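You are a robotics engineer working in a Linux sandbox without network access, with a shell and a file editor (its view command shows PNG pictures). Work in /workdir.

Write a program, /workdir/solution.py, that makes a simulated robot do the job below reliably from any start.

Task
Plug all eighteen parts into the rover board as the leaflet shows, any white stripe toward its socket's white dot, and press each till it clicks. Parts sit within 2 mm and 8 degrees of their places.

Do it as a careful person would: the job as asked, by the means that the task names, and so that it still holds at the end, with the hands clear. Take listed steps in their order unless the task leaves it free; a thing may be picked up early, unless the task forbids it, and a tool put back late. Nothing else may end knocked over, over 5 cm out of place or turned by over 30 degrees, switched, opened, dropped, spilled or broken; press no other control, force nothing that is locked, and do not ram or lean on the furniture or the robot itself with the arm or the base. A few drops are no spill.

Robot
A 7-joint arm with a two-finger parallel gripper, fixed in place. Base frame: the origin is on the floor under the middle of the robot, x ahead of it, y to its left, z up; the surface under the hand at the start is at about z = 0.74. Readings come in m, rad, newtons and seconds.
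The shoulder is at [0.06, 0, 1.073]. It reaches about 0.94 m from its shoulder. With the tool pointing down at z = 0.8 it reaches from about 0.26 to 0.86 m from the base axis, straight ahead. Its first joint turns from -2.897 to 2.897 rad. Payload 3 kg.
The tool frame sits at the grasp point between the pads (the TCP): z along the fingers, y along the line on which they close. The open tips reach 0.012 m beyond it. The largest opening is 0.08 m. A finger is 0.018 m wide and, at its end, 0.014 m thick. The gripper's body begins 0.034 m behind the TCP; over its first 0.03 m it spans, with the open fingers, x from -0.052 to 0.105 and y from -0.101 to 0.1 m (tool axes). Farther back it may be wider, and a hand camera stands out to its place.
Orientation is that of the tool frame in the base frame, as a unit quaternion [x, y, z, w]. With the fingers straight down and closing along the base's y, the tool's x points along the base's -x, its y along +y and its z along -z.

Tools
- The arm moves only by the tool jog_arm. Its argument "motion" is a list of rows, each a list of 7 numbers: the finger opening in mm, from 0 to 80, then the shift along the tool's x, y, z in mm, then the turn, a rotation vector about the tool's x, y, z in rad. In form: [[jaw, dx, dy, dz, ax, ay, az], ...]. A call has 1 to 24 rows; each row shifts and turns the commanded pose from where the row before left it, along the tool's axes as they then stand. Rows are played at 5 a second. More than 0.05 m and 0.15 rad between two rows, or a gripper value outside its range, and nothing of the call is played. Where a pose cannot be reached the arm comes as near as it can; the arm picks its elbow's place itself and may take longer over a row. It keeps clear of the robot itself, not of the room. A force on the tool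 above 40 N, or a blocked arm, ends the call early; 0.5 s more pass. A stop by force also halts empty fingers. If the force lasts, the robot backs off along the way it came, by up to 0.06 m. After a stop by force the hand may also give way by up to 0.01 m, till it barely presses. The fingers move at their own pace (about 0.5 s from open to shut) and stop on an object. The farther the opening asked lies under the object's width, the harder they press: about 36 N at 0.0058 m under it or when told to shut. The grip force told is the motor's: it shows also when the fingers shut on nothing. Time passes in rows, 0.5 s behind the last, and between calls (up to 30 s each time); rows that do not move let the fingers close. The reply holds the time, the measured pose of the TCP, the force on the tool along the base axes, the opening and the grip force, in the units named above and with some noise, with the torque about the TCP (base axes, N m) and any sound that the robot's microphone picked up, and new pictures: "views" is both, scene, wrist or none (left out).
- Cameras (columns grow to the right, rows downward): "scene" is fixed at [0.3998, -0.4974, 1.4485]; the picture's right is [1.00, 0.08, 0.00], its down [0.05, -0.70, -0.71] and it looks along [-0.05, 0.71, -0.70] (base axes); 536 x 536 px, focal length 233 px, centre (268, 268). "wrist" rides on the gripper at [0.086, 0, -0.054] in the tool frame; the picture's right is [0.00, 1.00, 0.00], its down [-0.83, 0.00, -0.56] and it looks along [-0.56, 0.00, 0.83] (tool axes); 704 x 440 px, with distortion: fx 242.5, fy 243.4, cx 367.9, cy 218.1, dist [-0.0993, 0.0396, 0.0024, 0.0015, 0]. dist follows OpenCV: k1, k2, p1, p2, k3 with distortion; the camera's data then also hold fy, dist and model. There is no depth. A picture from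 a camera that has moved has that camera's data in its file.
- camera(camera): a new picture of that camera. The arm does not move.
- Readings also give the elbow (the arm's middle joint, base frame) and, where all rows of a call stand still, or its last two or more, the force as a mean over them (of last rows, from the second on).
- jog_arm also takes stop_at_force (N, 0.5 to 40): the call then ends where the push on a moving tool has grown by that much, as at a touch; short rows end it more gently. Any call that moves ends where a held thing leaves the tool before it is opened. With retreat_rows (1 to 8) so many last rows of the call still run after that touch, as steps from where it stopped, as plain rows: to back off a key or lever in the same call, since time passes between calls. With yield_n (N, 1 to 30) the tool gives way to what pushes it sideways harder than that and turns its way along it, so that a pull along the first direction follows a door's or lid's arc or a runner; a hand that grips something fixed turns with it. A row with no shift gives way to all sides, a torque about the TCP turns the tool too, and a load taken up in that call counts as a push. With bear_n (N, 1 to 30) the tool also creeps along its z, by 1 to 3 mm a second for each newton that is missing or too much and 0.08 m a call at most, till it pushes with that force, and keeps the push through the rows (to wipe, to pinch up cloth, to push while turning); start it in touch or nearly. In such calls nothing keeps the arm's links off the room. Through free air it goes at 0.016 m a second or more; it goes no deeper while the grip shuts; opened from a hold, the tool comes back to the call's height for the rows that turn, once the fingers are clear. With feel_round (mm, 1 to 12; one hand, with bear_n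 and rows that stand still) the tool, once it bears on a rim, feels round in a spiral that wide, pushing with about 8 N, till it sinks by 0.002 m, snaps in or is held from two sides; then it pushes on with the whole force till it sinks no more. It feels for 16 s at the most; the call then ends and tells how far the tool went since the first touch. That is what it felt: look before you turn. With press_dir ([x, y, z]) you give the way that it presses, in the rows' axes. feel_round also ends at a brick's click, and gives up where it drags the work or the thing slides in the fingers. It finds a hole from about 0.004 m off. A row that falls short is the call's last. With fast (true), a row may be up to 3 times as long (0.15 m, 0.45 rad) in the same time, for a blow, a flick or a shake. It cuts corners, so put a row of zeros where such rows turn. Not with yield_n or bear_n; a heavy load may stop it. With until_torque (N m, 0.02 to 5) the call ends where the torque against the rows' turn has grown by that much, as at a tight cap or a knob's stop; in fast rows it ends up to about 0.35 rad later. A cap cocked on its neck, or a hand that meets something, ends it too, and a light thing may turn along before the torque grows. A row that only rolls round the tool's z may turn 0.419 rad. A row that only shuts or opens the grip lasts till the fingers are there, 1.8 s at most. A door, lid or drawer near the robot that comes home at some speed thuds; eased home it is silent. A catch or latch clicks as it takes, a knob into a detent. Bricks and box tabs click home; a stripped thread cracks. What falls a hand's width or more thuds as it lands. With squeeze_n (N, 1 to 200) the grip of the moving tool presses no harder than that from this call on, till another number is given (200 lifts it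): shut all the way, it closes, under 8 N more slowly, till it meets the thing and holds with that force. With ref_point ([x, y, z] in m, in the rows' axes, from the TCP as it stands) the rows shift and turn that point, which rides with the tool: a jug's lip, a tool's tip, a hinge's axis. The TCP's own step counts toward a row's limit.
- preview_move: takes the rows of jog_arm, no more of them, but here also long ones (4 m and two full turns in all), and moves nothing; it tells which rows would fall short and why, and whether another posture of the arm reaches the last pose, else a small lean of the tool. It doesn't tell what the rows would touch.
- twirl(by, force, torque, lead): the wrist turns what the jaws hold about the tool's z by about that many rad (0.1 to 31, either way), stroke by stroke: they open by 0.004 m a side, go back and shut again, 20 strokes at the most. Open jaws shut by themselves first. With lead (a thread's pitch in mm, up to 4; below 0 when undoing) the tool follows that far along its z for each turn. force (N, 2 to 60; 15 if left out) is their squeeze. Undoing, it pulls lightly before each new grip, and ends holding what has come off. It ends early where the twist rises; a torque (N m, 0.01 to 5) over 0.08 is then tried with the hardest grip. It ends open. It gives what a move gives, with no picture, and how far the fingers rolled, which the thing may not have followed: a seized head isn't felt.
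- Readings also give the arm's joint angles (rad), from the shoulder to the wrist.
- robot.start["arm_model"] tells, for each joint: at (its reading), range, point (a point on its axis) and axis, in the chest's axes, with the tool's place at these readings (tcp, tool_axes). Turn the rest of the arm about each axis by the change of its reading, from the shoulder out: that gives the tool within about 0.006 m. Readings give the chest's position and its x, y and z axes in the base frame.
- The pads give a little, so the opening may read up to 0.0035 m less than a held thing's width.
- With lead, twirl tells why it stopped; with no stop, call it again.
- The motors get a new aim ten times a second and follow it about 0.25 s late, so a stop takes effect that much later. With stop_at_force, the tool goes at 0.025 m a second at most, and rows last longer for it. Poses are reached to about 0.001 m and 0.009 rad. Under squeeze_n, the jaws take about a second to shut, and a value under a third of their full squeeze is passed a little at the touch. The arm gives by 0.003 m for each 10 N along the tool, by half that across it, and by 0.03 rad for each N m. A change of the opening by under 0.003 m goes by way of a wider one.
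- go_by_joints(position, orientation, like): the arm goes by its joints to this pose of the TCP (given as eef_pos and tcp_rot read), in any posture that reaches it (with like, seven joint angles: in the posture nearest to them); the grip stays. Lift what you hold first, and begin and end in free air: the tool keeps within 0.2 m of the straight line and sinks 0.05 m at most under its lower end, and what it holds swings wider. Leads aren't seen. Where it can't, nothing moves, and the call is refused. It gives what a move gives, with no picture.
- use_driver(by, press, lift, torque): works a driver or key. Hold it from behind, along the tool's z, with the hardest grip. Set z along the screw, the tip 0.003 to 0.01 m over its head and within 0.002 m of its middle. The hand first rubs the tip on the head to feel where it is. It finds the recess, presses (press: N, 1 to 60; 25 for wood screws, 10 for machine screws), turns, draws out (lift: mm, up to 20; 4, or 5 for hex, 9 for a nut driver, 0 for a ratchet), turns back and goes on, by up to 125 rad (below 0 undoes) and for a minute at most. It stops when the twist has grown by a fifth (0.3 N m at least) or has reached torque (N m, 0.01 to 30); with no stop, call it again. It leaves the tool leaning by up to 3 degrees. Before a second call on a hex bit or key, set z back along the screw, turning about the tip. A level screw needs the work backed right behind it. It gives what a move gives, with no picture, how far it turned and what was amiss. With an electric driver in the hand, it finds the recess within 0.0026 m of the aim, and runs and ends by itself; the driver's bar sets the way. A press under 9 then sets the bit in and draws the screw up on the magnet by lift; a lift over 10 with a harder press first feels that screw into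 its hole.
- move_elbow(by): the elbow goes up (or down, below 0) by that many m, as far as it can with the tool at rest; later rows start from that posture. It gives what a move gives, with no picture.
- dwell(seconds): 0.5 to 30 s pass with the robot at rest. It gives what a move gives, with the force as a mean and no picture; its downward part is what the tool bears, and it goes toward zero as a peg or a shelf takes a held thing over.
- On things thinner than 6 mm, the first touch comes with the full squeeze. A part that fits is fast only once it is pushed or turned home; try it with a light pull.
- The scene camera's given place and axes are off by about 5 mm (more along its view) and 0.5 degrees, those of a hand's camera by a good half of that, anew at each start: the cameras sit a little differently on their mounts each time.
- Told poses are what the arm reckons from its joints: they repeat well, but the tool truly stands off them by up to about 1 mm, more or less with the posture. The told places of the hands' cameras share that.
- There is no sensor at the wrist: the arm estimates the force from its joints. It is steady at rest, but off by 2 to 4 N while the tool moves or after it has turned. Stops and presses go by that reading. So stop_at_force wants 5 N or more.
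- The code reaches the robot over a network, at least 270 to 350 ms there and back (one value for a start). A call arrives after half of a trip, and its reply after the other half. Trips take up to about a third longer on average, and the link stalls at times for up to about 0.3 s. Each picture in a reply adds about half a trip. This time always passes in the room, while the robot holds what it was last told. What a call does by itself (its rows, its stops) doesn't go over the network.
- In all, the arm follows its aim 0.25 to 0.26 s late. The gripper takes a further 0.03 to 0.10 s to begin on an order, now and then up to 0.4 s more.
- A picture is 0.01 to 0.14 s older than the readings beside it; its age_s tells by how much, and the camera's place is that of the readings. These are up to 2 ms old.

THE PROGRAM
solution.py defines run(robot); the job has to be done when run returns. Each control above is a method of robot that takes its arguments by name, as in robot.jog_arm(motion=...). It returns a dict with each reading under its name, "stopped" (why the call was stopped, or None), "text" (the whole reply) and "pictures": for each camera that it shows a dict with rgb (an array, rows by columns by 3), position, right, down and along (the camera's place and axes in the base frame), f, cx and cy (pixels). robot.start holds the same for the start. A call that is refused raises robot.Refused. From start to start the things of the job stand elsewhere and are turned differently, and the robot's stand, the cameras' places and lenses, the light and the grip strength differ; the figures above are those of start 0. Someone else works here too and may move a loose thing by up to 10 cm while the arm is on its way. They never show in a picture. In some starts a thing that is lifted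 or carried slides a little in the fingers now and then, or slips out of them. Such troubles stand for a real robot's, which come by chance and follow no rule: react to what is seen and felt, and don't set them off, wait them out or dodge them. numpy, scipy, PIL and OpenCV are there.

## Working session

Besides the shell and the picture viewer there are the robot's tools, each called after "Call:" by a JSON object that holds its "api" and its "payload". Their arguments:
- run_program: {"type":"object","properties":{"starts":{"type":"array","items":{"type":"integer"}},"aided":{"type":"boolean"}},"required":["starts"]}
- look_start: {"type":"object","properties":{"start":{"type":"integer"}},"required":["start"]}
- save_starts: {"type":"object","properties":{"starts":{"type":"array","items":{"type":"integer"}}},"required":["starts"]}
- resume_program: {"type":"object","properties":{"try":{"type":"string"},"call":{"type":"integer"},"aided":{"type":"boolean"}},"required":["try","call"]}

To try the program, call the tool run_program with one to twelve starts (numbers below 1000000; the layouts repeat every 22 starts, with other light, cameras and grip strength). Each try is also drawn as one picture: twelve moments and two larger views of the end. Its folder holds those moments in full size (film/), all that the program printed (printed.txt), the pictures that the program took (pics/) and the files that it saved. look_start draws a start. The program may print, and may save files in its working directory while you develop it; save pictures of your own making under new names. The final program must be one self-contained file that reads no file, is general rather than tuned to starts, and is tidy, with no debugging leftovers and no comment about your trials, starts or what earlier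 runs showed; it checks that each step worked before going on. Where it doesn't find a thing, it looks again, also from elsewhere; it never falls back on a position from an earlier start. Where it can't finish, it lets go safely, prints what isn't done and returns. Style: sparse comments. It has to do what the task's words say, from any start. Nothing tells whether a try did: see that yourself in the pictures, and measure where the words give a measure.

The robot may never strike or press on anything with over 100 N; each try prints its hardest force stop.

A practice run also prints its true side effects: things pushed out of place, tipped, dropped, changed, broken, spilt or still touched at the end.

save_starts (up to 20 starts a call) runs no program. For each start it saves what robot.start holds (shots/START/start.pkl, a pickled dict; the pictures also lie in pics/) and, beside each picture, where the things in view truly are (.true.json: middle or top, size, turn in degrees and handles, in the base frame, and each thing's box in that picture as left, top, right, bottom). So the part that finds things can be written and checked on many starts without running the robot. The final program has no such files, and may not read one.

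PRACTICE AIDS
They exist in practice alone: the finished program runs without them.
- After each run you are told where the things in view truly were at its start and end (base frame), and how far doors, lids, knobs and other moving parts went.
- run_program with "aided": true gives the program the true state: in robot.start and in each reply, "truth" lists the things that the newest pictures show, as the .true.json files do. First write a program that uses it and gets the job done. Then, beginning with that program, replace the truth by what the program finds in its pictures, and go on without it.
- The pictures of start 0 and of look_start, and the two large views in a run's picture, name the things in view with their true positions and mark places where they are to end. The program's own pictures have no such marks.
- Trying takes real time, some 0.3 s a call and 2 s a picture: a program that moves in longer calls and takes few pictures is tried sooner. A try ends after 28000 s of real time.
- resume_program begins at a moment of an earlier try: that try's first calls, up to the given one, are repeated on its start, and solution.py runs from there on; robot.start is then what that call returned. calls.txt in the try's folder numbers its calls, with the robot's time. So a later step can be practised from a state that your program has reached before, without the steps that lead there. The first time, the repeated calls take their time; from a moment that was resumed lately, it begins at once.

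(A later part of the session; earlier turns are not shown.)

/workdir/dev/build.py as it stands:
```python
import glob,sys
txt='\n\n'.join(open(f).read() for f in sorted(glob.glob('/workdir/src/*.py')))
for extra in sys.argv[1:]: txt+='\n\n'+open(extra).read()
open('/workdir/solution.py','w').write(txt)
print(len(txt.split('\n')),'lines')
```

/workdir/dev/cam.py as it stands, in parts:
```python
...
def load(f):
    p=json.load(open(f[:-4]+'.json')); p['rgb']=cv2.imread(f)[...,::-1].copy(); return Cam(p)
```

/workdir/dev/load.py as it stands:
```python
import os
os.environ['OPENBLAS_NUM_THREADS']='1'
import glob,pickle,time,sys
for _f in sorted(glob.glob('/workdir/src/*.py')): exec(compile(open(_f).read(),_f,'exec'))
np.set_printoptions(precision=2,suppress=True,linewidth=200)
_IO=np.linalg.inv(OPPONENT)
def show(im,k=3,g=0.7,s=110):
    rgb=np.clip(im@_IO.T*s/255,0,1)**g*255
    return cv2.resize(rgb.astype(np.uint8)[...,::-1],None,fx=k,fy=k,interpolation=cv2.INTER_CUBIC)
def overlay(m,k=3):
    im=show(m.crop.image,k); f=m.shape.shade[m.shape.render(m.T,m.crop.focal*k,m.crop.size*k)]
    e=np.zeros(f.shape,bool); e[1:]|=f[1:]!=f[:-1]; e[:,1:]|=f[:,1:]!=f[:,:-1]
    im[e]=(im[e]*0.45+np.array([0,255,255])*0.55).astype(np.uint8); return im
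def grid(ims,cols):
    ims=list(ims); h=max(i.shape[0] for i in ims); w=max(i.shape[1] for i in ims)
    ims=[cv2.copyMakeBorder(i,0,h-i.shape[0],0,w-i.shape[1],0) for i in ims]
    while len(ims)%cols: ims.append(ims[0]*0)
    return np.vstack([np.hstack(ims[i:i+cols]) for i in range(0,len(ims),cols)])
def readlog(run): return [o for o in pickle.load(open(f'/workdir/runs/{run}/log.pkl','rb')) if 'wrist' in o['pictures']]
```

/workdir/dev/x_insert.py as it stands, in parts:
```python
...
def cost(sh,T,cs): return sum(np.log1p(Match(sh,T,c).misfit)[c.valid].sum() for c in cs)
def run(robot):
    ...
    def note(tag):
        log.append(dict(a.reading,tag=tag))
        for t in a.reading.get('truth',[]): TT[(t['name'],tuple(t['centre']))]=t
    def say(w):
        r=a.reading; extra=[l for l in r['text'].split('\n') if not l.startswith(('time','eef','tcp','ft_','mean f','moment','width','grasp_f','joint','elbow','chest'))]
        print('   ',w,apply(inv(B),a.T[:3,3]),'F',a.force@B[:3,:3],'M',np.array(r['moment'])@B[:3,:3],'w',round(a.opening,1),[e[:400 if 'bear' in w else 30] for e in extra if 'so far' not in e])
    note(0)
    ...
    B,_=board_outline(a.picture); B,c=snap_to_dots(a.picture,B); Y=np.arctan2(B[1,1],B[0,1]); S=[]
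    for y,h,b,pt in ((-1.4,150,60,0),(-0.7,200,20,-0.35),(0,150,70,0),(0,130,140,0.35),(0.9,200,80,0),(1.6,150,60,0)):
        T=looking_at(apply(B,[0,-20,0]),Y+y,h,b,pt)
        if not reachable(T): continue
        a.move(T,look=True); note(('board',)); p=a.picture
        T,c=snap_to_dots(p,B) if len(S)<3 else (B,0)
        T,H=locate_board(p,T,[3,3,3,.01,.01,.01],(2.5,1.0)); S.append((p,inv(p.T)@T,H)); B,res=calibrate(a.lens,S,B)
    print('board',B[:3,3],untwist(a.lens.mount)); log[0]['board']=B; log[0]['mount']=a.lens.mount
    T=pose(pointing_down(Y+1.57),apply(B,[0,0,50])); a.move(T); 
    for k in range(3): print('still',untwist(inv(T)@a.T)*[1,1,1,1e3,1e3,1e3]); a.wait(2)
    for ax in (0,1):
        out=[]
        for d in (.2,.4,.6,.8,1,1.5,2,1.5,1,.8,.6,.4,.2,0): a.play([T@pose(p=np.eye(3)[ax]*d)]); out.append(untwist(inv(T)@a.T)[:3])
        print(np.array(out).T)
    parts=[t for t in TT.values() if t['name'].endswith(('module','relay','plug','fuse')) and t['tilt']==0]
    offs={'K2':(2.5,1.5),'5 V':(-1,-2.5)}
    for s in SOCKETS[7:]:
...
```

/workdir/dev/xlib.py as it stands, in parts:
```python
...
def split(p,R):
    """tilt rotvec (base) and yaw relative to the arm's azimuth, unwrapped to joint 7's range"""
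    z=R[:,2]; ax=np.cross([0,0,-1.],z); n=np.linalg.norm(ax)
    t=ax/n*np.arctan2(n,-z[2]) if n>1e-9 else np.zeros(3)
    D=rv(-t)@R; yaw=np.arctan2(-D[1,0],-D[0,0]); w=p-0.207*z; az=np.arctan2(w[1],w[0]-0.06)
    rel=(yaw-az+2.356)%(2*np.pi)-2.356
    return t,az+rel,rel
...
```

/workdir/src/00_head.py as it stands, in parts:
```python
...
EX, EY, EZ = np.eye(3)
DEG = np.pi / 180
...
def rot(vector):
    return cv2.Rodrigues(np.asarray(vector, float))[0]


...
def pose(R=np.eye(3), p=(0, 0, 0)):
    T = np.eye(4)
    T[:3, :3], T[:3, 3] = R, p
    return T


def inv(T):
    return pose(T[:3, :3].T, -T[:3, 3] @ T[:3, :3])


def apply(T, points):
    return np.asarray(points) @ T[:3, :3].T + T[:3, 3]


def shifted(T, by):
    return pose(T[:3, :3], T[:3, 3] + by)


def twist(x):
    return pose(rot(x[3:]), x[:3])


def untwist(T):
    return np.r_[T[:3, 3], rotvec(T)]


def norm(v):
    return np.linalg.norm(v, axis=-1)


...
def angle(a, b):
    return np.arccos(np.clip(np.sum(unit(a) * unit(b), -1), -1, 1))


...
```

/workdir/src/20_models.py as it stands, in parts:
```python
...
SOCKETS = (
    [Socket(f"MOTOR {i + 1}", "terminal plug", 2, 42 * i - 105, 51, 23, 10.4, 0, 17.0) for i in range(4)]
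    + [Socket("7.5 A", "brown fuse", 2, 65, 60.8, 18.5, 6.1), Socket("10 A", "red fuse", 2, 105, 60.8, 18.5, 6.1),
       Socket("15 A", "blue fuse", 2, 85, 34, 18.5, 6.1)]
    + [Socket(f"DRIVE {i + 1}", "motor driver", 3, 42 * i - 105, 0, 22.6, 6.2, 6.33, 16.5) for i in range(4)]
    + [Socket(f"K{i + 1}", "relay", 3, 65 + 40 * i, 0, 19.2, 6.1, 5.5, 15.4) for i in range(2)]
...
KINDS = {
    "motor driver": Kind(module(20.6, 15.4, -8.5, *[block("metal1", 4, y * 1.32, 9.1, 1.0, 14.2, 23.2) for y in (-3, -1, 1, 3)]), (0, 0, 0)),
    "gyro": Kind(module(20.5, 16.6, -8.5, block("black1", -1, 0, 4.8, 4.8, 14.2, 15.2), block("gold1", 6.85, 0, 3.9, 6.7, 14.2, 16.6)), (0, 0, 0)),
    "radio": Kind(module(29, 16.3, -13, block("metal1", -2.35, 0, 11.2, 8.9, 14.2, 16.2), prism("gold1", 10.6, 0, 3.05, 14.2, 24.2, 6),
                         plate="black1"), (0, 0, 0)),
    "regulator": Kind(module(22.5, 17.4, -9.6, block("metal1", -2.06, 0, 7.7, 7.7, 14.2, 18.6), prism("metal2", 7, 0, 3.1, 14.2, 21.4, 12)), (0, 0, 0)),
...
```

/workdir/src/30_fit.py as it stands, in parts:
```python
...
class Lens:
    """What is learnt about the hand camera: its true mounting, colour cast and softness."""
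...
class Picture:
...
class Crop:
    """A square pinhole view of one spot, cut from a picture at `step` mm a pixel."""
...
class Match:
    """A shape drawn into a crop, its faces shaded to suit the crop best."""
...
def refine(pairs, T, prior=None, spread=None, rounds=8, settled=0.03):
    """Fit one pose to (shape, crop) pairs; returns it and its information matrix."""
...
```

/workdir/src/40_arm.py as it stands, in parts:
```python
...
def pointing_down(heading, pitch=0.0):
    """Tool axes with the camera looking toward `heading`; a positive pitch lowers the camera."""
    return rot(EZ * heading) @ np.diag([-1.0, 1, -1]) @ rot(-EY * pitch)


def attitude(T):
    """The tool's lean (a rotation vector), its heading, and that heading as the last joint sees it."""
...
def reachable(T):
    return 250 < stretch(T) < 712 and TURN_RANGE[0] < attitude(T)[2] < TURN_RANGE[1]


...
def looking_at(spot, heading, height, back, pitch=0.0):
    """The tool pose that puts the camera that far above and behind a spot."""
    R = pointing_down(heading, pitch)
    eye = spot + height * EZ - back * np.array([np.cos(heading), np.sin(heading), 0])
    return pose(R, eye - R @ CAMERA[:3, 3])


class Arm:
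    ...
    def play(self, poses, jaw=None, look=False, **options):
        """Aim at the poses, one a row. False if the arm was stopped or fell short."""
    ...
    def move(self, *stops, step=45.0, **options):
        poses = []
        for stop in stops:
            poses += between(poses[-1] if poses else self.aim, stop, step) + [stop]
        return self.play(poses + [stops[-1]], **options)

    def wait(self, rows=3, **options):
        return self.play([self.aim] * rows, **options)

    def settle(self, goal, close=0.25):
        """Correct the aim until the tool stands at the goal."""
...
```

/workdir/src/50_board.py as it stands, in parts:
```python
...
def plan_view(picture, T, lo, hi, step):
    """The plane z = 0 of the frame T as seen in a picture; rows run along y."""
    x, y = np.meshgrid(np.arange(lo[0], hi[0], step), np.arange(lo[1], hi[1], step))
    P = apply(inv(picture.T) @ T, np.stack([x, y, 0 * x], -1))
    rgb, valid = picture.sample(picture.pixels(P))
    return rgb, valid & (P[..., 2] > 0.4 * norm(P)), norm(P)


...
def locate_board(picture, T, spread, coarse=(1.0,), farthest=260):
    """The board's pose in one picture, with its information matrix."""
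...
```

View /tmp/a.png

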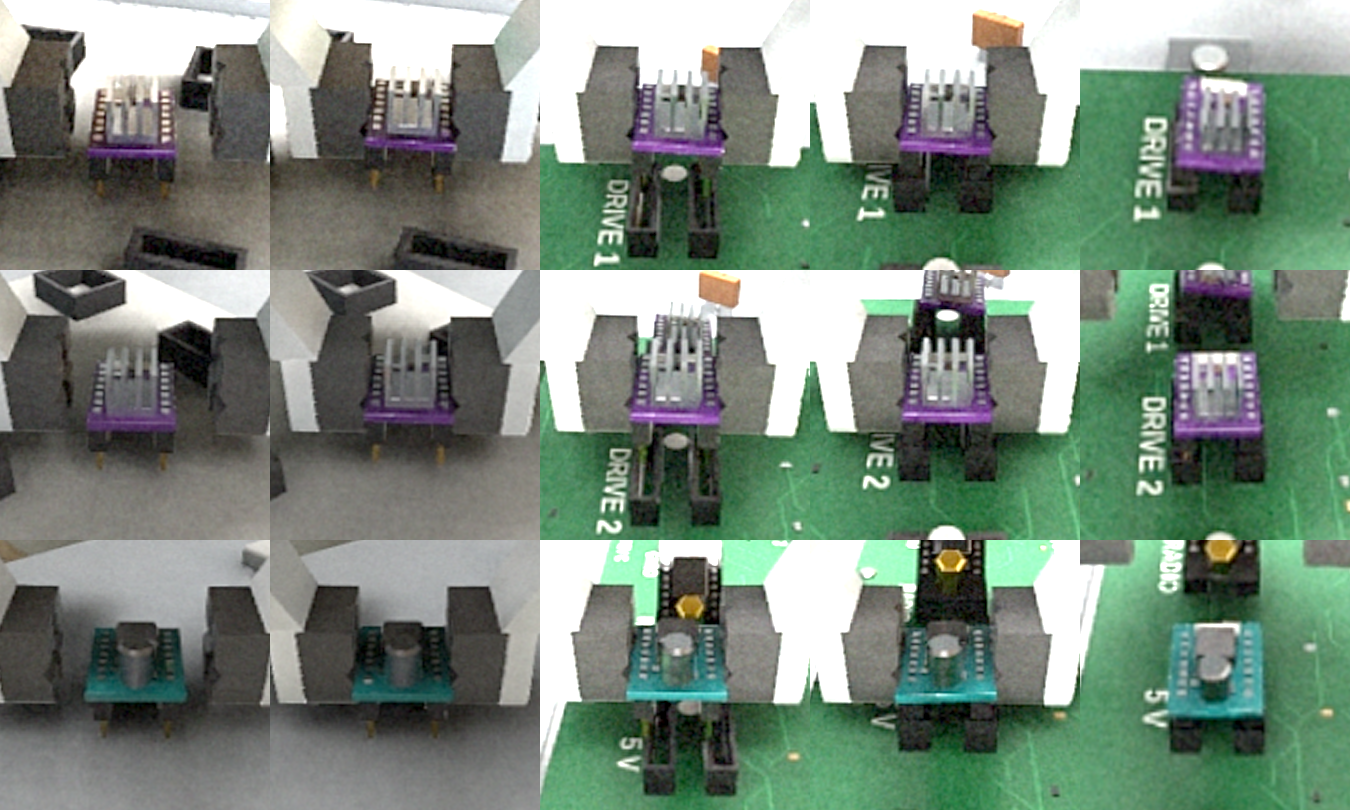

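```bash
cd /workdir/dev; cat > t_ins2.py <<'EOF'
from load import *
run=sys.argv[1]; labels=sys.argv[2].split(',')
L=readlog(run); lens=Lens(); lens.mount=L[0]['mount']; lens.softness=.8; B=L[0]['board']; ims=[]
for lab in labels:
    s=[s for s in SOCKETS if s.label==lab][0]; K=KINDS[s.kind]; goal=B@pose(p=s.at+(2+K.height/2)*EZ)
    for o in L:
        if o['tag'] and o['tag'][0]==lab and o['tag'][1] in ('over','in','out'):
            p=Picture(o,lens)
            Q=goal.copy()
            if o['tag'][1]!='out': Q[:3,3]=apply(p.tool,[0,0,20-K.height/2])
            for st in (.6,.3): Q,H=refine([(K.shape,Crop(p,Q[:3,3],K.shape.radius+5,st))],Q,Q,[.5,1,1,.05,.01,.02],12)
            B2,_=locate_board(p,B,[1,1,1,.002,.002,.004],farthest=170)
            print(lab,o['tag'][1],'tcp',apply(inv(B),p.tool[:3,3]),'part in tool',apply(inv(p.tool),Q[:3,3]),'vs goal',untwist(inv(goal)@Q)*[1,1,1,57,57,57],'board',apply(inv(B)@B2,s.at)-s.at)
            ims.append(overlay(Match(K.shape,Q,Crop(p,Q[:3,3],22,.3)),3))
cv2.imwrite('/tmp/a.png',grid(ims,3))
EOF
python3 t_ins2.py 008_start0 "DRIVE 1,DRIVE 2,5 V"; python3 - <<'EOF'
from load import *
L=pickle.load(open('/workdir/runs/008_start0/log.pkl','rb'))
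for o in L:
    if o['tag'] and o['tag'][0]=='K1': print(o['tag'],o['time'],o['eef_pos'],o['joint angles'])
EOF
```

```text
DRIVE 1 over tcp [-105.3     0.67   33.72] part in tool [-0.26  0.02 10.16] vs goal [-0.58  0.67  9.96  0.32 -0.66 -0.08] board [-0.03  0.37  0.69]
DRIVE 1 in tcp [-105.77    0.49   20.12] part in tool [ 0.15 -1.6   8.77] vs goal [-0.61  2.1  -2.24  3.33  0.38 -2.06] board [0.07 0.16 0.74]
DRIVE 1 out tcp [-106.12    1.07   70.12] part in tool [ 2.3  -0.2  54.53] vs goal [ 1.18  1.26  1.99  5.21 -0.39 -2.6 ] board [-0.05 -0.05  0.58]
DRIVE 2 over tcp [-62.76   0.14  33.92] part in tool [1.05 0.4  8.36] vs goal [ 1.31 -0.29 11.96 -3.83  0.12  0.13] board [-0.09  0.13  0.71]
DRIVE 2 in tcp [-63.45  -0.02  20.22] part in tool [-0.18 -0.83  6.9 ] vs goal [-0.6   0.89 -0.27  0.89  0.19 -0.62] board [-0.22  0.42  0.5 ]
DRIVE 2 out tcp [-62.69  -3.33  51.52] part in tool [-1.62 -3.86 38.02] vs goal [-0.8   0.46 -0.12  0.12  0.13 -0.59] board [-0.21  0.21  0.61]
5 V over tcp [ 63.36 -52.72  32.12] part in tool [ 0.65 -0.48  7.98] vs goal [-0.88 -2.17 11.45 -0.23  0.47  1.02] board [-0.36  0.59  0.65]
5 V in tcp [ 64.35 -50.03  20.22] part in tool [ 0.3  -0.42  8.84] vs goal [-0.36  0.44 -1.31  2.24  0.47  0.43] board [0.06 0.41 0.81]
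5 V out tcp [ 64.35 -50.03  56.32] part in tool [ 1.65 -0.21 43.47] vs goal [ 0.98  0.38  0.15  1.96 -0.05  1.05] board [-0.03  0.12  0.73]
('K1', 'see') 200.3 [0.359, 0.3069, 0.7779] [0.88, 0.337, -0.065, 2.592, 0.059, 0.23, 0.384]
('K1', 'see') 203.1 [0.3589, 0.3069, 0.7782] [0.695, 0.337, 0.075, 2.594, -0.168, 0.227, -0.243]
('K1', 'see') 205.9 [0.3588, 0.3067, 0.7785] [0.501, 0.347, 0.227, 2.585, -0.38, 0.243, -0.892]
('K1', 'open') 210.4 [0.3596, 0.3053, 0.7523] [0.553, 0.433, 0.155, 2.559, -0.443, 0.175, -0.845]
('K1', 'shut') 212.8 [0.361, 0.3059, 0.7525] [0.548, 0.433, 0.161, 2.555, -0.44, 0.18, -0.848]
('K1', 'held') 214.6 [0.3608, 0.3058, 0.8259] [0.379, 0.197, 0.374, 2.62, -0.236, 0.351, -1.007]
('K1', 'over') 217.9 [0.5396, 0.5367, 0.7876] [0.59, 0.935, 0.319, 1.435, -0.353, 0.824, -1.101]
('K1', 'in') 253.4 [0.5406, 0.5374, 0.782] [0.593, 0.958, 0.318, 1.412, -0.358, 0.829, -1.112]
('K1', 'out') 258.7 [0.5406, 0.5369, 0.8324] [0.574, 0.86, 0.342, 1.449, -0.339, 0.894, -1.119]
```

View /tmp/a.png

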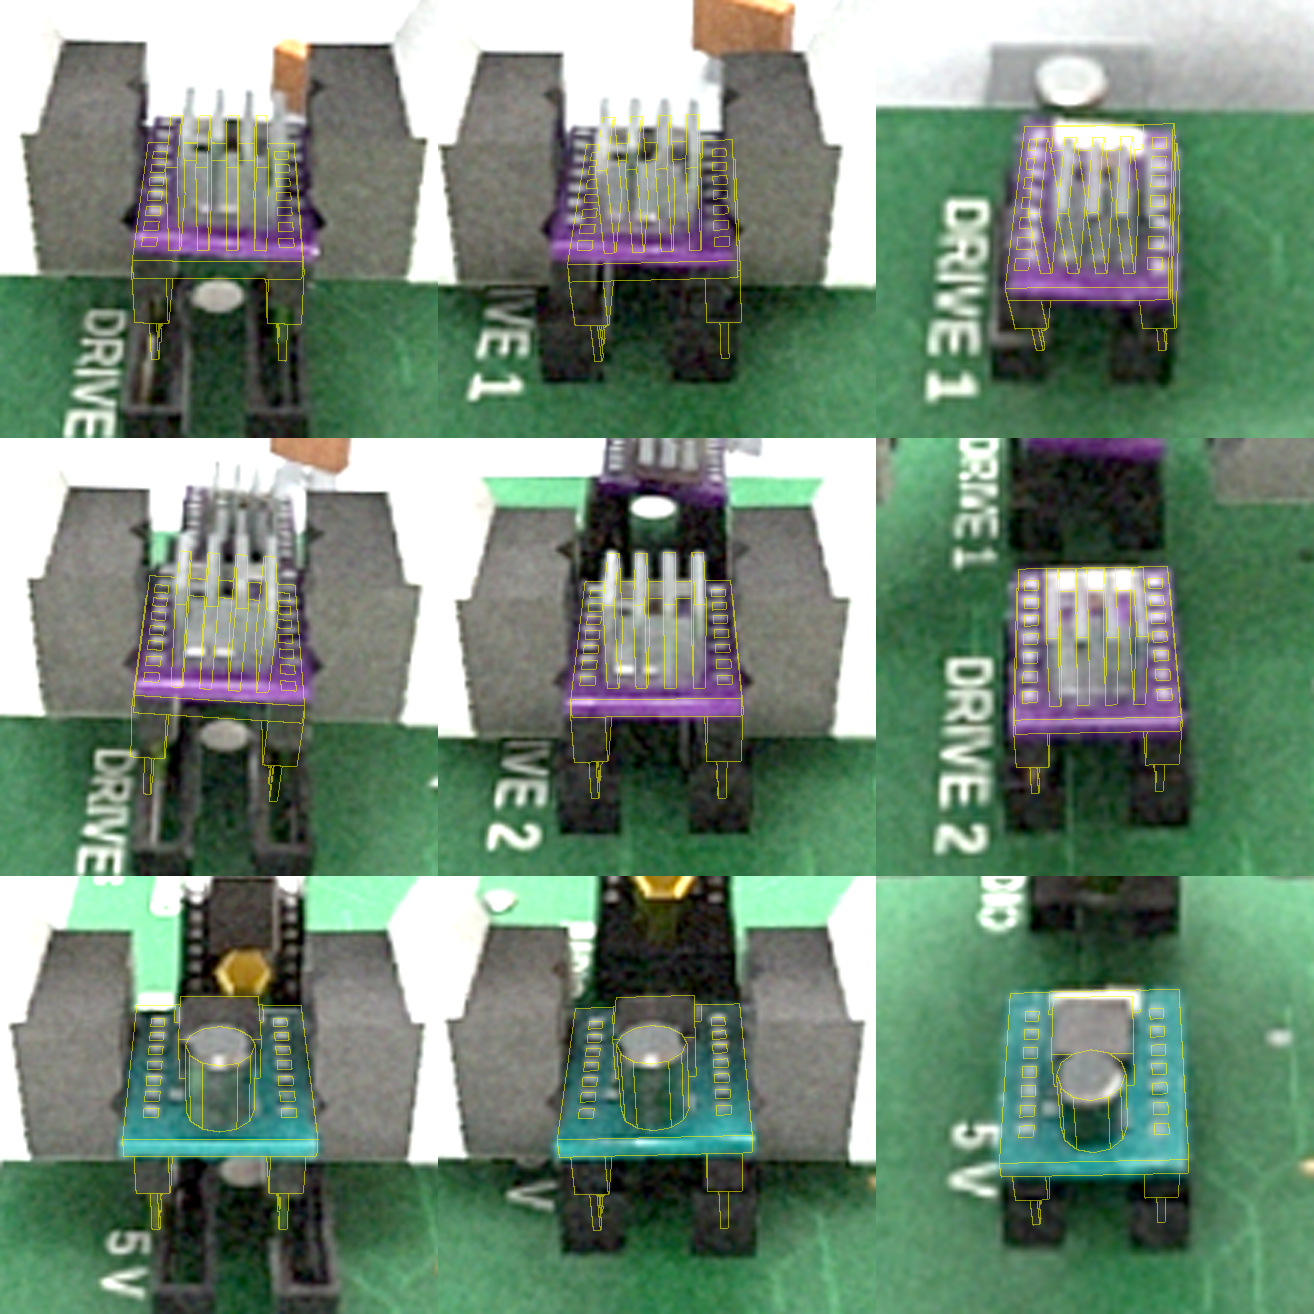

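```bash
cd /workdir/dev; python3 - <<'EOF'
from load import *
L=readlog('008_start0'); lens=Lens(); lens.mount=L[0]['mount']; ims=[]
def plane(p,x):
    T=p.tool@pose(np.c_[EY,EZ,EX],(x,0,0)); w=p.opening/2
    rgb,v,_=plan_view(p,T,(w-6,-14),(w+22,16),0.05); return rgb
for tag in ('see','out'):
    ps=[Picture(o,lens) for o in L if o['tag'] and o['tag'][-1]==tag]
    im=np.mean([plane(p,9)[:590,:550] for p in ps],0); im=(np.clip(im/170,0,1)**.7*255).astype(np.uint8)[...,::-1].copy()
    for z in range(-12,15,2): cv2.line(im,(0,(z+14)*20),(25,(z+14)*20),(0,0,255)); cv2.putText(im,str(z),(28,(z+14)*20+4),0,.4,(0,0,255))
    for y in range(-4,22,2): cv2.line(im,((y+6)*20,0),((y+6)*20,15),(0,0,255)); cv2.putText(im,str(y),((y+6)*20-5,28),0,.4,(0,0,255))
    ims.append(im)
cv2.imwrite('/tmp/a.png',np.hstack(ims))
EOF
```

```text
(no output)
```

View /tmp/a.png

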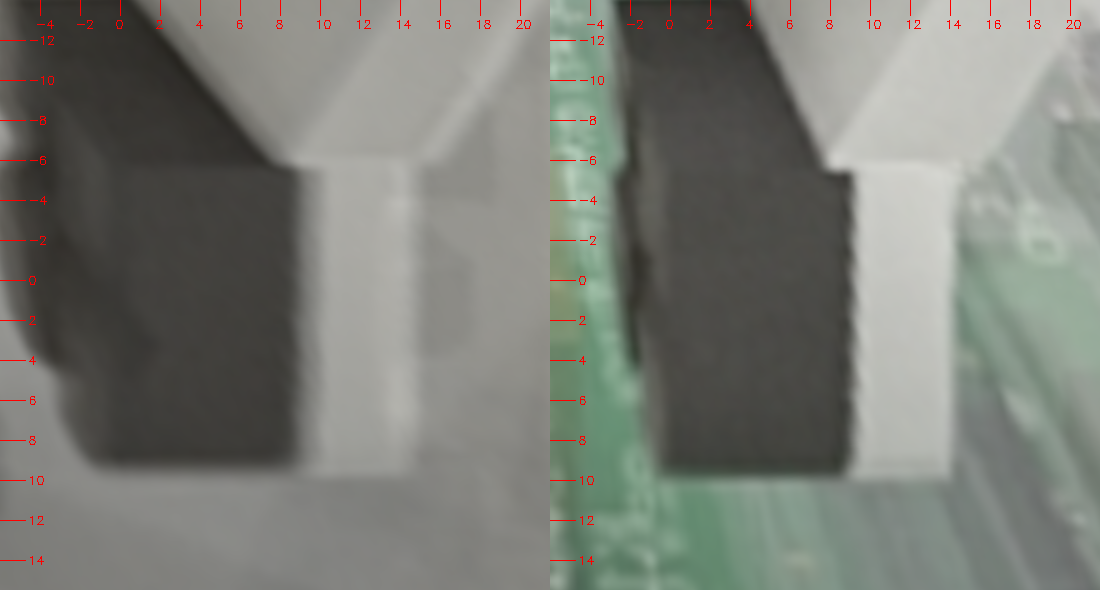

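```bash
cd /workdir
cd dev; python3 - <<'EOF'
from load import *
import json
for run in ['004_start0','006_start16','006_start17','006_start14','006_start3','006_start5','006_start13']:
    L=pickle.load(open(f'/workdir/runs/{run}/log.pkl','rb')); B=pickle.load(open('cal.pkl','rb'))[run][2]
    al=L[0].get('all') or list({(t['name'],tuple(t['centre'])):t for o in L for t in o.get('truth',[])}.values())
    print(run,B[:3,3].round(),round(np.degrees(np.arctan2(B[1,0],B[0,0]))),'robot at',inv(B)[:2,3].round())
    print('  ',[(t['name'][:5],*apply(inv(B),np.array(t['centre'])*1000)[:2].round().astype(int).tolist()) for t in al if t['name'].endswith(('module','relay','plug','fuse'))])
    print('  ',[(t['name'],*apply(inv(B),np.array(t['centre'])*1000).round().astype(int).tolist(),t['size'],round(t['yaw']-np.degrees(np.arctan2(B[1,0],B[0,0])))) for t in al if not t['name'].endswith(('module','relay','plug','fuse')) and 'pocket' not in t['name']][:6])
EOF
```

```text
004_start0 [504. 595. 762.] -58 robot at [ 234. -744.]
   [('contr', 158, -114), ('regul', 312, -207), ('buzze', 78, -167), ('motor', 34, -190), ('relay', 165, -273), ('termi', 99, -102), ('termi', 342, -105), ('termi', 173, -188), ('brown', -191, 17), ('red f', 250, 33), ('blue ', 97, -273), ('radio', 281, -13), ('gyro ', -326, -90), ('motor', -253, -93), ('motor', -155, -187), ('motor', -177, -270), ('relay', -91, -277), ('termi', -299, -252)]
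   [('module holder', -4, -185, -15, [0.49, 0.124, 0.015], 0), ('rover board leaflet', 104, 196, 111, [0.42, 0.193, 0.265], -4), ('scrap tray', 416, -182, -11, [0.11, 0.085, 0.022], 0), ('storage box', -309, 317, 28, [0.11, 0.13, 0.1], 2), ('stripped gear', 563, -73, 19, [0.048, 0.048, 0.018], 0), ('red bridge', 597, -73, 48, [0.208, 0.03, 0.012], 0)]
006_start16 [505. 526. 759.] -58 robot at [ 176. -707.]
   [('contr', -179, -206), ('gyro ', -263, -46), ('radio', 124, -284), ('buzze', -252, -222), ('motor', -258, -127), ('motor', 254, -263), ('motor', -310, -180), ('motor', -20, -98), ('relay', 186, 11), ('termi', 47, -100), ('termi', 175, -83), ('termi', 326, -228), ('brown', -94, -176), ('red f', 142, -195), ('blue ', 89, -216), ('regul', 66, -282), ('relay', -65, -250), ('termi', -6, -271)]
   [('module holder', -18, -170, -12, [0.49, 0.124, 0.015], 1), ('rover board leaflet', 70, 212, 114, [0.42, 0.193, 0.265], 6), ('storage box', -308, 315, 31, [0.11, 0.13, 0.1], 2), ('thumb nut', 506, -74, 63, [0.022, 0.021, 0.012], 0), ('scrap tray', 418, -183, -8, [0.11, 0.085, 0.022], 0), ('stripped gear', 564, -73, 22, [0.048, 0.048, 0.018], 0)]
006_start17 [431. 596. 761.] -58 robot at [ 272. -684.]
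   [('contr', -50, -176), ('gyro ', -253, -174), ('radio', 290, -252), ('regul', 274, -153), ('buzze', -59, -114), ('motor', -272, -19), ('motor', -112, -279), ('motor', 179, 14), ('motor', 262, -110), ('relay', -287, -241), ('relay', -214, -59), ('termi', -5, -100), ('termi', 238, -43), ('termi', -146, -288), ('termi', 192, -258), ('red f', 104, -87), ('brown', -209, -244), ('blue ', -81, -230)]
   [('module holder', -9, -187, -14, [0.49, 0.124, 0.015], 1), ('storage box', -307, 318, 29, [0.11, 0.13, 0.1], 2), ('rover board leaflet', 35, 223, 112, [0.42, 0.193, 0.265], -6), ('scrap tray', 417, -182, -10, [0.11, 0.085, 0.022], 0)]
006_start14 [574. 526. 761.] -58 robot at [ 140. -766.]
   [('contr', 237, -249), ('gyro ', -103, -237), ('radio', 298, 25), ('regul', 80, -219), ('buzze', -247, 8), ('motor', -331, -165), ('motor', 208, -22), ('motor', -254, -265), ('motor', 95, -108), ('relay', -77, -280), ('relay', -274, -61), ('termi', -190, -13), ('termi', 19, -276), ('termi', -330, -262), ('termi', 302, -136), ('brown', -211, -87), ('red f', 172, -30), ('blue ', 32, -110), ('regul', 76, -161)]
   [('module holder', -2, -186, -14, [0.49, 0.124, 0.015], 0), ('scrap tray', 418, -183, -10, [0.11, 0.085, 0.022], 0), ('thumb nut', 506, -73, 61, [0.022, 0.021, 0.012], 0)]
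006_start3 [468. 489. 761.] -58 robot at [ 164. -657.]
   [('contr', -71, -174), ('gyro ', 155, -84), ('radio', 286, -39), ('motor', -214, -81), ('motor', 71, -102), ('motor', -238, 56), ('motor', 88, -212), ('relay', -67, -252), ('termi', -52, -103), ('termi', 185, 17), ('termi', 35, -265), ('termi', 286, 9), ('red f', 278, -125), ('blue ', -7, -96), ('regul', 126, -265), ('brown', 225, -278), ('buzze', -127, -260), ('relay', -205, -258)]
   [('module holder', -1, -177, -14, [0.49, 0.124, 0.015], -3), ('rover board leaflet', 51, 205, 112, [0.42, 0.193, 0.265], -6), ('thumb nut', 504, -72, 61, [0.022, 0.021, 0.012], 0), ('scrap tray', 416, -182, -10, [0.11, 0.085, 0.022], 0), ('stripped gear', 564, -72, 20, [0.048, 0.048, 0.018], 0), ('red bridge', 596, -73, 49, [0.208, 0.03, 0.012], 0)]
006_start5 [538. 561. 761.] -58 robot at [ 188. -754.]
   [('contr', -46, -251), ('gyro ', 299, -271), ('radio', -148, -104), ('regul', 130, -166), ('buzze', 196, -3), ('motor', -319, -210), ('motor', -29, -191), ('motor', 44, -112), ('motor', 322, -118), ('relay', -128, -272), ('relay', 255, 6), ('termi', -260, -228), ('termi', -172, -71), ('termi', -319, -102), ('termi', 319, -187), ('red f', 120, -243), ('blue ', 20, -151), ('brown', -157, -242)]
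   [('thumb nut', 506, -72, 61, [0.022, 0.021, 0.012], 0), ('module holder', -2, -185, -14, [0.49, 0.124, 0.015], 0), ('scrap tray', 418, -182, -10, [0.11, 0.085, 0.022], 0)]
006_start13 [676.  15. 761.] -103 robot at [ 165. -656.]
   [('gyro ', -198, -70), ('radio', -95, -169), ('regul', 156, -100), ('motor', -36, -106), ('motor', 108, -179), ('motor', 219, 22), ('motor', 5, -106), ('relay', -301, -220), ('relay', -210, -32), ('termi', -269, -32), ('termi', 354, 11), ('termi', -344, -215), ('termi', 1, -183), ('brown', -140, -105), ('red f', 163, -65), ('blue ', -245, -91), ('buzze', 0, -257), ('contr', -153, -238)]
   [('module holder', -3, -184, -14, [0.49, 0.124, 0.015], 0), ('rover board leaflet', 0, 239, 112, [0.42, 0.193, 0.265], -11), ('scrap tray', 417, -181, -10, [0.11, 0.085, 0.022], 0), ('thumb nut', 504, -71, 61, [0.022, 0.021, 0.012], 0), ('stripped gear', 564, -71, 20, [0.048, 0.048, 0.018], 0), ('red bridge', 597, -71, 49, [0.208, 0.03, 0.012], 0)]
```

```bash
cd /workdir; python3 - <<'EOF'
s=open('dev/x_insert.py').read()
i=s.index("    T=pose(pointing_down(Y+1.57)")
s=s[:i]+'''    for h,sg in ((Y,1),(Y+np.pi,-1)):
        for tl in (30,40,50,60,70):
            z={1:(30,50,65,75,90),-1:(22,25,35,50,60)}[sg][(tl-30)//10]
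            T=pose(pointing_down(h,sg*tl*DEG),apply(B,[295,-20,z-21.6]))
            if not reachable(T): print('unreachable',sg,tl); continue
            a.move(shifted(a.T,30*EZ),shifted(T,30*EZ),jaw=20); a.move(T,step=5,stop_at_force=10); a.wait(3)
            ok=a.play([shifted(T,-k*EZ) for k in np.arange(2,z,2.)],stop_at_force=8); r=a.reading
            print('probe',sg,tl,'height',round(a.T[2,3]-740,1),'tilt',round(np.degrees(angle(a.T[:3,2],-EZ)),1),a.force,np.array(r['moment']),r['joint angles'],str(r['stopped'])[:50],'out of reach' in r['text'])
            a.move(shifted(a.T,10*EZ),look=True); a.aim=a.T; note(('probe',))
        a.move(shifted(a.T,40*EZ),pose(pointing_down(h),apply(B,[295,-40,110])))
    ALL={'t1':('terminal plug',326,-228),'t2':('terminal plug',-6,-271),'bf':('blue fuse',89,-216),'br':('brown fuse',-94,-176),'m':('motor driver',254,-263),'r':('radio',124,-284),'bz':('buzzer',-252,-222),'k':('relay',186,11),'rg':('regulator',66,-282),'g':('gyro',-263,-46)}
    for key,label,axis,tilt,gz in (('t1','MOTOR 1',0,15,22),('t2','MOTOR 3',0,0,22),('bf','15 A',0,0,22),('br','stand',1,0,22),('br','7.5 A',0,22,22),('m','DRIVE 3',1,0,22),('r','RADIO',0,0,22),('bz','BUZZER',1,0,22),('rg','5 V',1,0,22)):
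        kind,x,y=ALL[key]; K=KINDS[kind]; X=apply(B,[x,y,-10])
        a.move(shifted(a.T,30*EZ),looking_at(X,Y,130,50),look=True,jaw=60)
        t=min([t for t in a.reading['truth'] if t['name'].replace(' module','')==kind],key=lambda t:norm(np.array(t['centre'])*1000-X)); X=np.array(t['centre'])*1000
        P=pose(rot(EZ*t['yaw']*DEG),X); s=[s for s in SOCKETS if s.label==label]
        goal=B@pose(p=s[0].at+(2+K.height/2)*EZ) if s else B@pose(p=(300,-60,-21.6+K.height/2))
        hs=(np.pi/2,) if axis==0 else (0,np.pi)
        opts=[(pose(pointing_down(h,tilt*DEG),(0,0,gz-K.height/2)),F) for h in hs for F in ([np.eye(4),twist([0,0,0,0,0,np.pi])] if K.symmetric or axis==0 else [np.eye(4)])]
        opts=[(G,F) for G,F in opts if reachable(shifted(P@F@G,40*EZ)) and reachable(P@F@G) and reachable(goal@G)]
        print(label,kind,X,t['tilt'],len(opts))
        if not opts: continue
        G,F=min(opts,key=lambda o:abs(attitude(P@o[1]@o[0])[2]-.8)+abs(attitude(goal@o[0])[2]-.8)+(0 if K.symmetric else 9*abs(o[1][0,0]-1)))
        pics=[]; h=attitude(P@F@G)[1]
        for d in np.array([1.6,.8,0])*(1 if attitude(P@F@G)[2]<.8 else -1):
            a.move(shifted(pose(pointing_down(h+d),X),45*EZ),look=True); pics.append(a.picture); note((label,'see'))
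        for st in (.8,.38): P,H=refine([(K.shape,Crop(q,X,K.shape.radius+5,st)) for q in pics],P,P,[5,5,5,.003,.003,.3])
        print('    fit',P[:3,3]-X,round(np.degrees(np.arctan2(P[1,0],P[0,0]))-t['yaw'],1),'flipped',F[0,0]<0)
        if F[0,0]<0: G=F@G; goal=goal@F
        a.move(shifted(P@G,20*EZ),jaw=K.size[axis]+12); a.move(shifted(P@G,3*EZ),step=6); a.play([shifted(P@G,0*EZ)]*2); a.settle(P@G,.5); a.wait(1,look=True); note((label,'open')); say('down')
        Hd=inv(a.T)@P; t0=a.reading['time']; a.wait(2,jaw=0,squeeze_n=4); say('soft %.1f'%(a.reading['time']-t0)); a.wait(3); say('soft'); a.wait(3,squeeze_n=200,look=True); say('shut'); note((label,'shut')); print('     grip',a.reading['grasp_force'])
        Hd[1,3]=0; Hd[:3,:3]=G[:3,:3].T
        up=a.T.copy(); up[2,3]=B[2,3]+65; a.move(up,look=True); note((label,'held')); q=a.picture
        Q0=a.T@Hd; fits=[]; cs=[Crop(q,Q0[:3,3],K.shape.radius+5,st) for st in (.6,.35)]
        for dz in (-1,0,1,2):
            Q=shifted(Q0,dz*EZ)
            for c in cs: Q,H=refine([(K.shape,c)],Q,Q0,[.5,.5,1,.03,.03,.02])
            fits.append((cost(K.shape,Q,cs[1:]),dz,Q))
        Q=min(fits)[2]; print('    inhand',untwist(inv(Q0)@Q)*[1,1,1,57,57,57],[round(f[0]) for f in fits])
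        Hd=inv(a.T)@Q; tg=goal@inv(Hd); a.move(shifted(tg,45*EZ),shifted(tg,14*EZ),look=True); note((label,'over')); say('over'); q=a.picture
        if s:
            B2,H=locate_board(q,B,[1,1,.3,.002,.002,.004],farthest=150); d=apply(B2,s[0].at)-apply(B,s[0].at); tg=shifted(tg,d*[1,1,0]); print('    board',d,'target',apply(inv(B),tg[:3,3]))
        for z in (11,9,7.5):
            a.play([shifted(a.aim,(shifted(tg,z*EZ)[:3,3]-a.T[:3,3])*[.7,.7,1])]*2); say('step')
        if s:
            a.wait(14,bear_n=18,yield_n=3,press_dir=(-EZ@a.T[:3,:3]).tolist()); say('bear')
            a.wait(6,bear_n=28,yield_n=3,press_dir=(-EZ@a.T[:3,:3]).tolist(),look=True); say('bear2'); note((label,'in'))
            a.wait(8,bear_n=1,yield_n=3,press_dir=(-EZ@a.T[:3,:3]).tolist()); say('eased')
        else:
            a.play([shifted(a.aim,-k*EZ) for k in np.arange(1,7.6,.5)]+[shifted(a.aim,-7.5*EZ)]*2); say('set'); ALL[key]=(kind,300,-60)
        a.wait(2,jaw=K.size[axis]+5); say('opened'); a.move(shifted(a.aim,50*EZ),step=10,look=True); note((label,'out')); say('out'); a.aim=a.T
        n=[t for t in a.reading['truth'] if t['name'].replace(' module','')==kind]; n=min(n,key=lambda t:norm(np.array(t['centre'])*1000-goal[:3,3]))
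        print('    truth',(np.array(n['centre'])*1000-goal[:3,3])@B[:3,:3],n['tilt'],n['foot_top_z'])
    pickle.dump(log,open('log.pkl','wb'))
'''
s=s.replace("'M',np.array(r['moment'])@B[:3,:3],","")
open('dev/x_probe.py','w').write(s)
EOF
python3 dev/build.py dev/x_probe.py
```

```text
682 lines
```

Call:
{"api": "run_program", "payload": {"starts": [16], "aided": true}}

```text
start 16: the program crashed; ended at 71 s after 26 calls; force stops 0; side effects: none; picture: runs/009_start16/film.png
truly, at the start (base frame, m): controller module middle [0.235, 0.568, 0.757], turned 127.0 degrees; radio module middle [0.331, 0.27, 0.752], turned 140.0 degrees; regulator module middle [0.301, 0.32, 0.751], turned 122.0 degrees; motor driver module middle [0.417, 0.171, 0.751], turned -57.0 degrees; motor driver module middle [0.411, 0.491, 0.756], turned 33.0 degrees; relay middle [0.613, 0.375, 0.751], turned -22.0 degrees; terminal plug middle [0.272, 0.387, 0.75], turned 115.0 degrees; terminal plug middle [0.445, 0.433, 0.752], turned 156.0 degrees; terminal plug middle [0.528, 0.334, 0.75], turned 108.0 degrees; terminal plug middle [0.485, 0.129, 0.75], turned -45.0 degrees; brown fuse middle [0.306, 0.512, 0.757], turned -62.0 degrees; red fuse middle [0.416, 0.302, 0.757], turned -80.0 degrees; blue fuse middle [0.369, 0.336, 0.757], turned -164.0 degrees; scrap tray middle [0.572, 0.075, 0.751], turned -58.0 degrees; thumb nut middle [0.712, 0.059, 0.822], turned -58.0 degrees; red bridge middle [0.761, -0.018, 0.81], turned -58.0 degrees
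truly, at the end (base frame, m): controller module middle [0.235, 0.568, 0.757], turned 127.0 degrees; radio module middle [0.331, 0.27, 0.752], turned 140.0 degrees; motor driver module middle [0.417, 0.171, 0.751], turned -57.0 degrees; relay middle [0.613, 0.375, 0.751], turned -22.0 degrees; terminal plug middle [0.485, 0.129, 0.75], turned -45.0 degrees; thumb nut middle [0.712, 0.059, 0.822], turned -58.0 degrees; scrap tray middle [0.572, 0.075, 0.751], turned -58.0 degrees; stripped gear middle [0.743, 0.01, 0.781], turned -58.0 degrees; red bridge middle [0.761, -0.018, 0.81], turned -58.0 degrees; blue gear middle [0.761, -0.018, 0.792], turned -58.0 degrees; rover board leaflet middle [0.721, 0.58, 0.873], turned -52.0 degrees; round horn middle [0.778, -0.046, 0.826], turned -58.0 degrees; output gear middle [0.778, -0.046, 0.81], turned -58.0 degrees; module holder middle [0.351, 0.451, 0.747], turned -57.0 degrees; gearbox leaflet middle [1.013, 0.141, 0.873], turned -58.0 degrees
board [504.65 525.92 761.41] [-0.23 -0.27 -3.93  0.   -0.   -0.  ]
probe 1 30 height 16.0 tilt 29.8 [ 0.3 -0.5  0. ] [ 0.08  0.03 -0.08] [0.298, 0.787, 0.049, 2.073, -0.368, -0.241, 0.14] stopped in row 11: the force on the tool changed b False
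probe 1 40 height 23.3 tilt 39.4 [ 0.1 -1.4  0.3] [ 0.04  0.17 -0.12] [0.361, 0.826, -0.016, 2.108, -0.302, -0.49, 0.11] stopped in row 16: the force on the tool changed b False
probe 1 50 height 81.2 tilt 46.4 [-0.2 -0.3  0.3] [ 0.    0.03 -0.06] [0.052, 0.756, 0.372, 2.208, 0.016, -0.567, -0.353] None True
Traceback (most recent call last):
  File "solution.py", line 634, in run
    ok=a.play([shifted(T,-k*EZ) for k in np.arange(2,z,2.)],stop_at_force=8); r=a.reading
  File "solution.py", line 464, in play
    self.note(self.robot.jog_arm(motion=rows, views="wrist" if look and not poses else "none", **options))
              ~~~~~~~~~~~~~~~~~~^^^^^^^^^^^^^^^^^^^^^^^^^^^^^^^^^^^^^^^^^^^^^^^^^^^^^^^^^^^^^^^^^^^^^^^^^
Refused: row 1 steps farther than a row can; nothing moved
```

```bash
cd /workdir; grep -v "^    step" runs/009_start16/printed.txt | cut -c1-200
```

```text
board [504.65 525.92 761.41] [-0.23 -0.27 -3.93  0.   -0.   -0.  ]
probe 1 30 height 16.0 tilt 29.8 [ 0.3 -0.5  0. ] [ 0.08  0.03 -0.08] [0.298, 0.787, 0.049, 2.073, -0.368, -0.241, 0.14] stopped in row 11: the force on the tool changed b False
probe 1 40 height 23.3 tilt 39.4 [ 0.1 -1.4  0.3] [ 0.04  0.17 -0.12] [0.361, 0.826, -0.016, 2.108, -0.302, -0.49, 0.11] stopped in row 16: the force on the tool changed b False
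probe 1 50 height 81.2 tilt 46.4 [-0.2 -0.3  0.3] [ 0.    0.03 -0.06] [0.052, 0.756, 0.372, 2.208, 0.016, -0.567, -0.353] None True
Traceback (most recent call last):
  File "solution.py", line 634, in run
    ok=a.play([shifted(T,-k*EZ) for k in np.arange(2,z,2.)],stop_at_force=8); r=a.reading
  File "solution.py", line 464, in play
    self.note(self.robot.jog_arm(motion=rows, views="wrist" if look and not poses else "none", **options))
              ~~~~~~~~~~~~~~~~~~^^^^^^^^^^^^^^^^^^^^^^^^^^^^^^^^^^^^^^^^^^^^^^^^^^^^^^^^^^^^^^^^^^^^^^^^^
Refused: row 1 steps farther than a row can; nothing moved
```

```bash
cd /workdir; python3 - <<'EOF'
import pickle
s=pickle.load(open('shots/0/start.pkl','rb')); print(s['arm_model'])
s=open('dev/x_probe.py').read()
s=s.replace("for h,sg in ((Y,1),(Y+np.pi,-1)):","for h,sg in ((Y+np.pi/2,1),(Y-np.pi/2,-1)):").replace("[295,-20,z-21.6]","[245,-35,z-21.6]").replace("for tl in (30,40,50,60,70):","for tl in (30,40,50,60):")
s=s.replace("{1:(30,50,65,75,90),-1:(22,25,35,50,60)}","{1:(22,30,52,68,90),-1:(22,25,35,45,60)}")
s=s.replace("            a.move(shifted(a.T,30*EZ),shifted(T,30*EZ),jaw=20); a.move(T,step=5,stop_at_force=10); a.wait(3)\n","""            rows=[[20,*map(float,untwist(inv(p)@q))] for p,q in ((a.T,shifted(T,30*EZ)),(shifted(T,30*EZ),T))]; pv=robot.preview_move(motion=rows); print({k:v for k,v in pv.items() if k!='pictures'} if tl==60 else '')
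            if not a.move(shifted(a.T,30*EZ),shifted(T,30*EZ),jaw=20) or not a.move(T,step=5,stop_at_force=10): print('short',sg,tl,a.reading['text']); continue
            a.wait(3)
""")
open('dev/x_probe.py','w').write(s)
EOF
python3 dev/build.py dev/x_probe.py
```

```text
{'at': [1.26693, -0.0192, 0.00873, 2.11342, -0.00052, 1.0472, 1.27514], 'range': [[-2.86234, 2.86234], [-1.72788, 1.72788], [-2.86234, 2.86234], [0.10472, 3.03687], [-2.86234, 2.86234], [-0.57596, 3.12414], [-3.64774, 2.07694]], 'point': [[0.06, 0.0, 0.0], [0.06, 0.0, 0.0], [0.0582, -0.0058, 0.3159], [0.0822, 0.0731, 0.3175], [0.191, 0.4308, 0.197], [0.191, 0.4308, 0.197], [0.2166, 0.515, 0.09]], 'axis': [[0.0, 0.0, 1.0], [-0.9542, 0.2993, 0.0], [-0.0058, -0.0183, 0.9998], [-0.9567, 0.291, -0.0002], [0.2521, 0.8286, -0.4999], [-0.9568, 0.2907, -0.0006], [0.0006, 0.0, -1.0]], 'slides': [False, False, False, False, False, False, False], 'tcp': [0.2167, 0.515, -0.01], 'tool_axes': [[-1.0, -0.0006, -0.0006], [-0.0006, 1.0, 0.0], [0.0006, 0.0, -1.0]]}
684 lines
```

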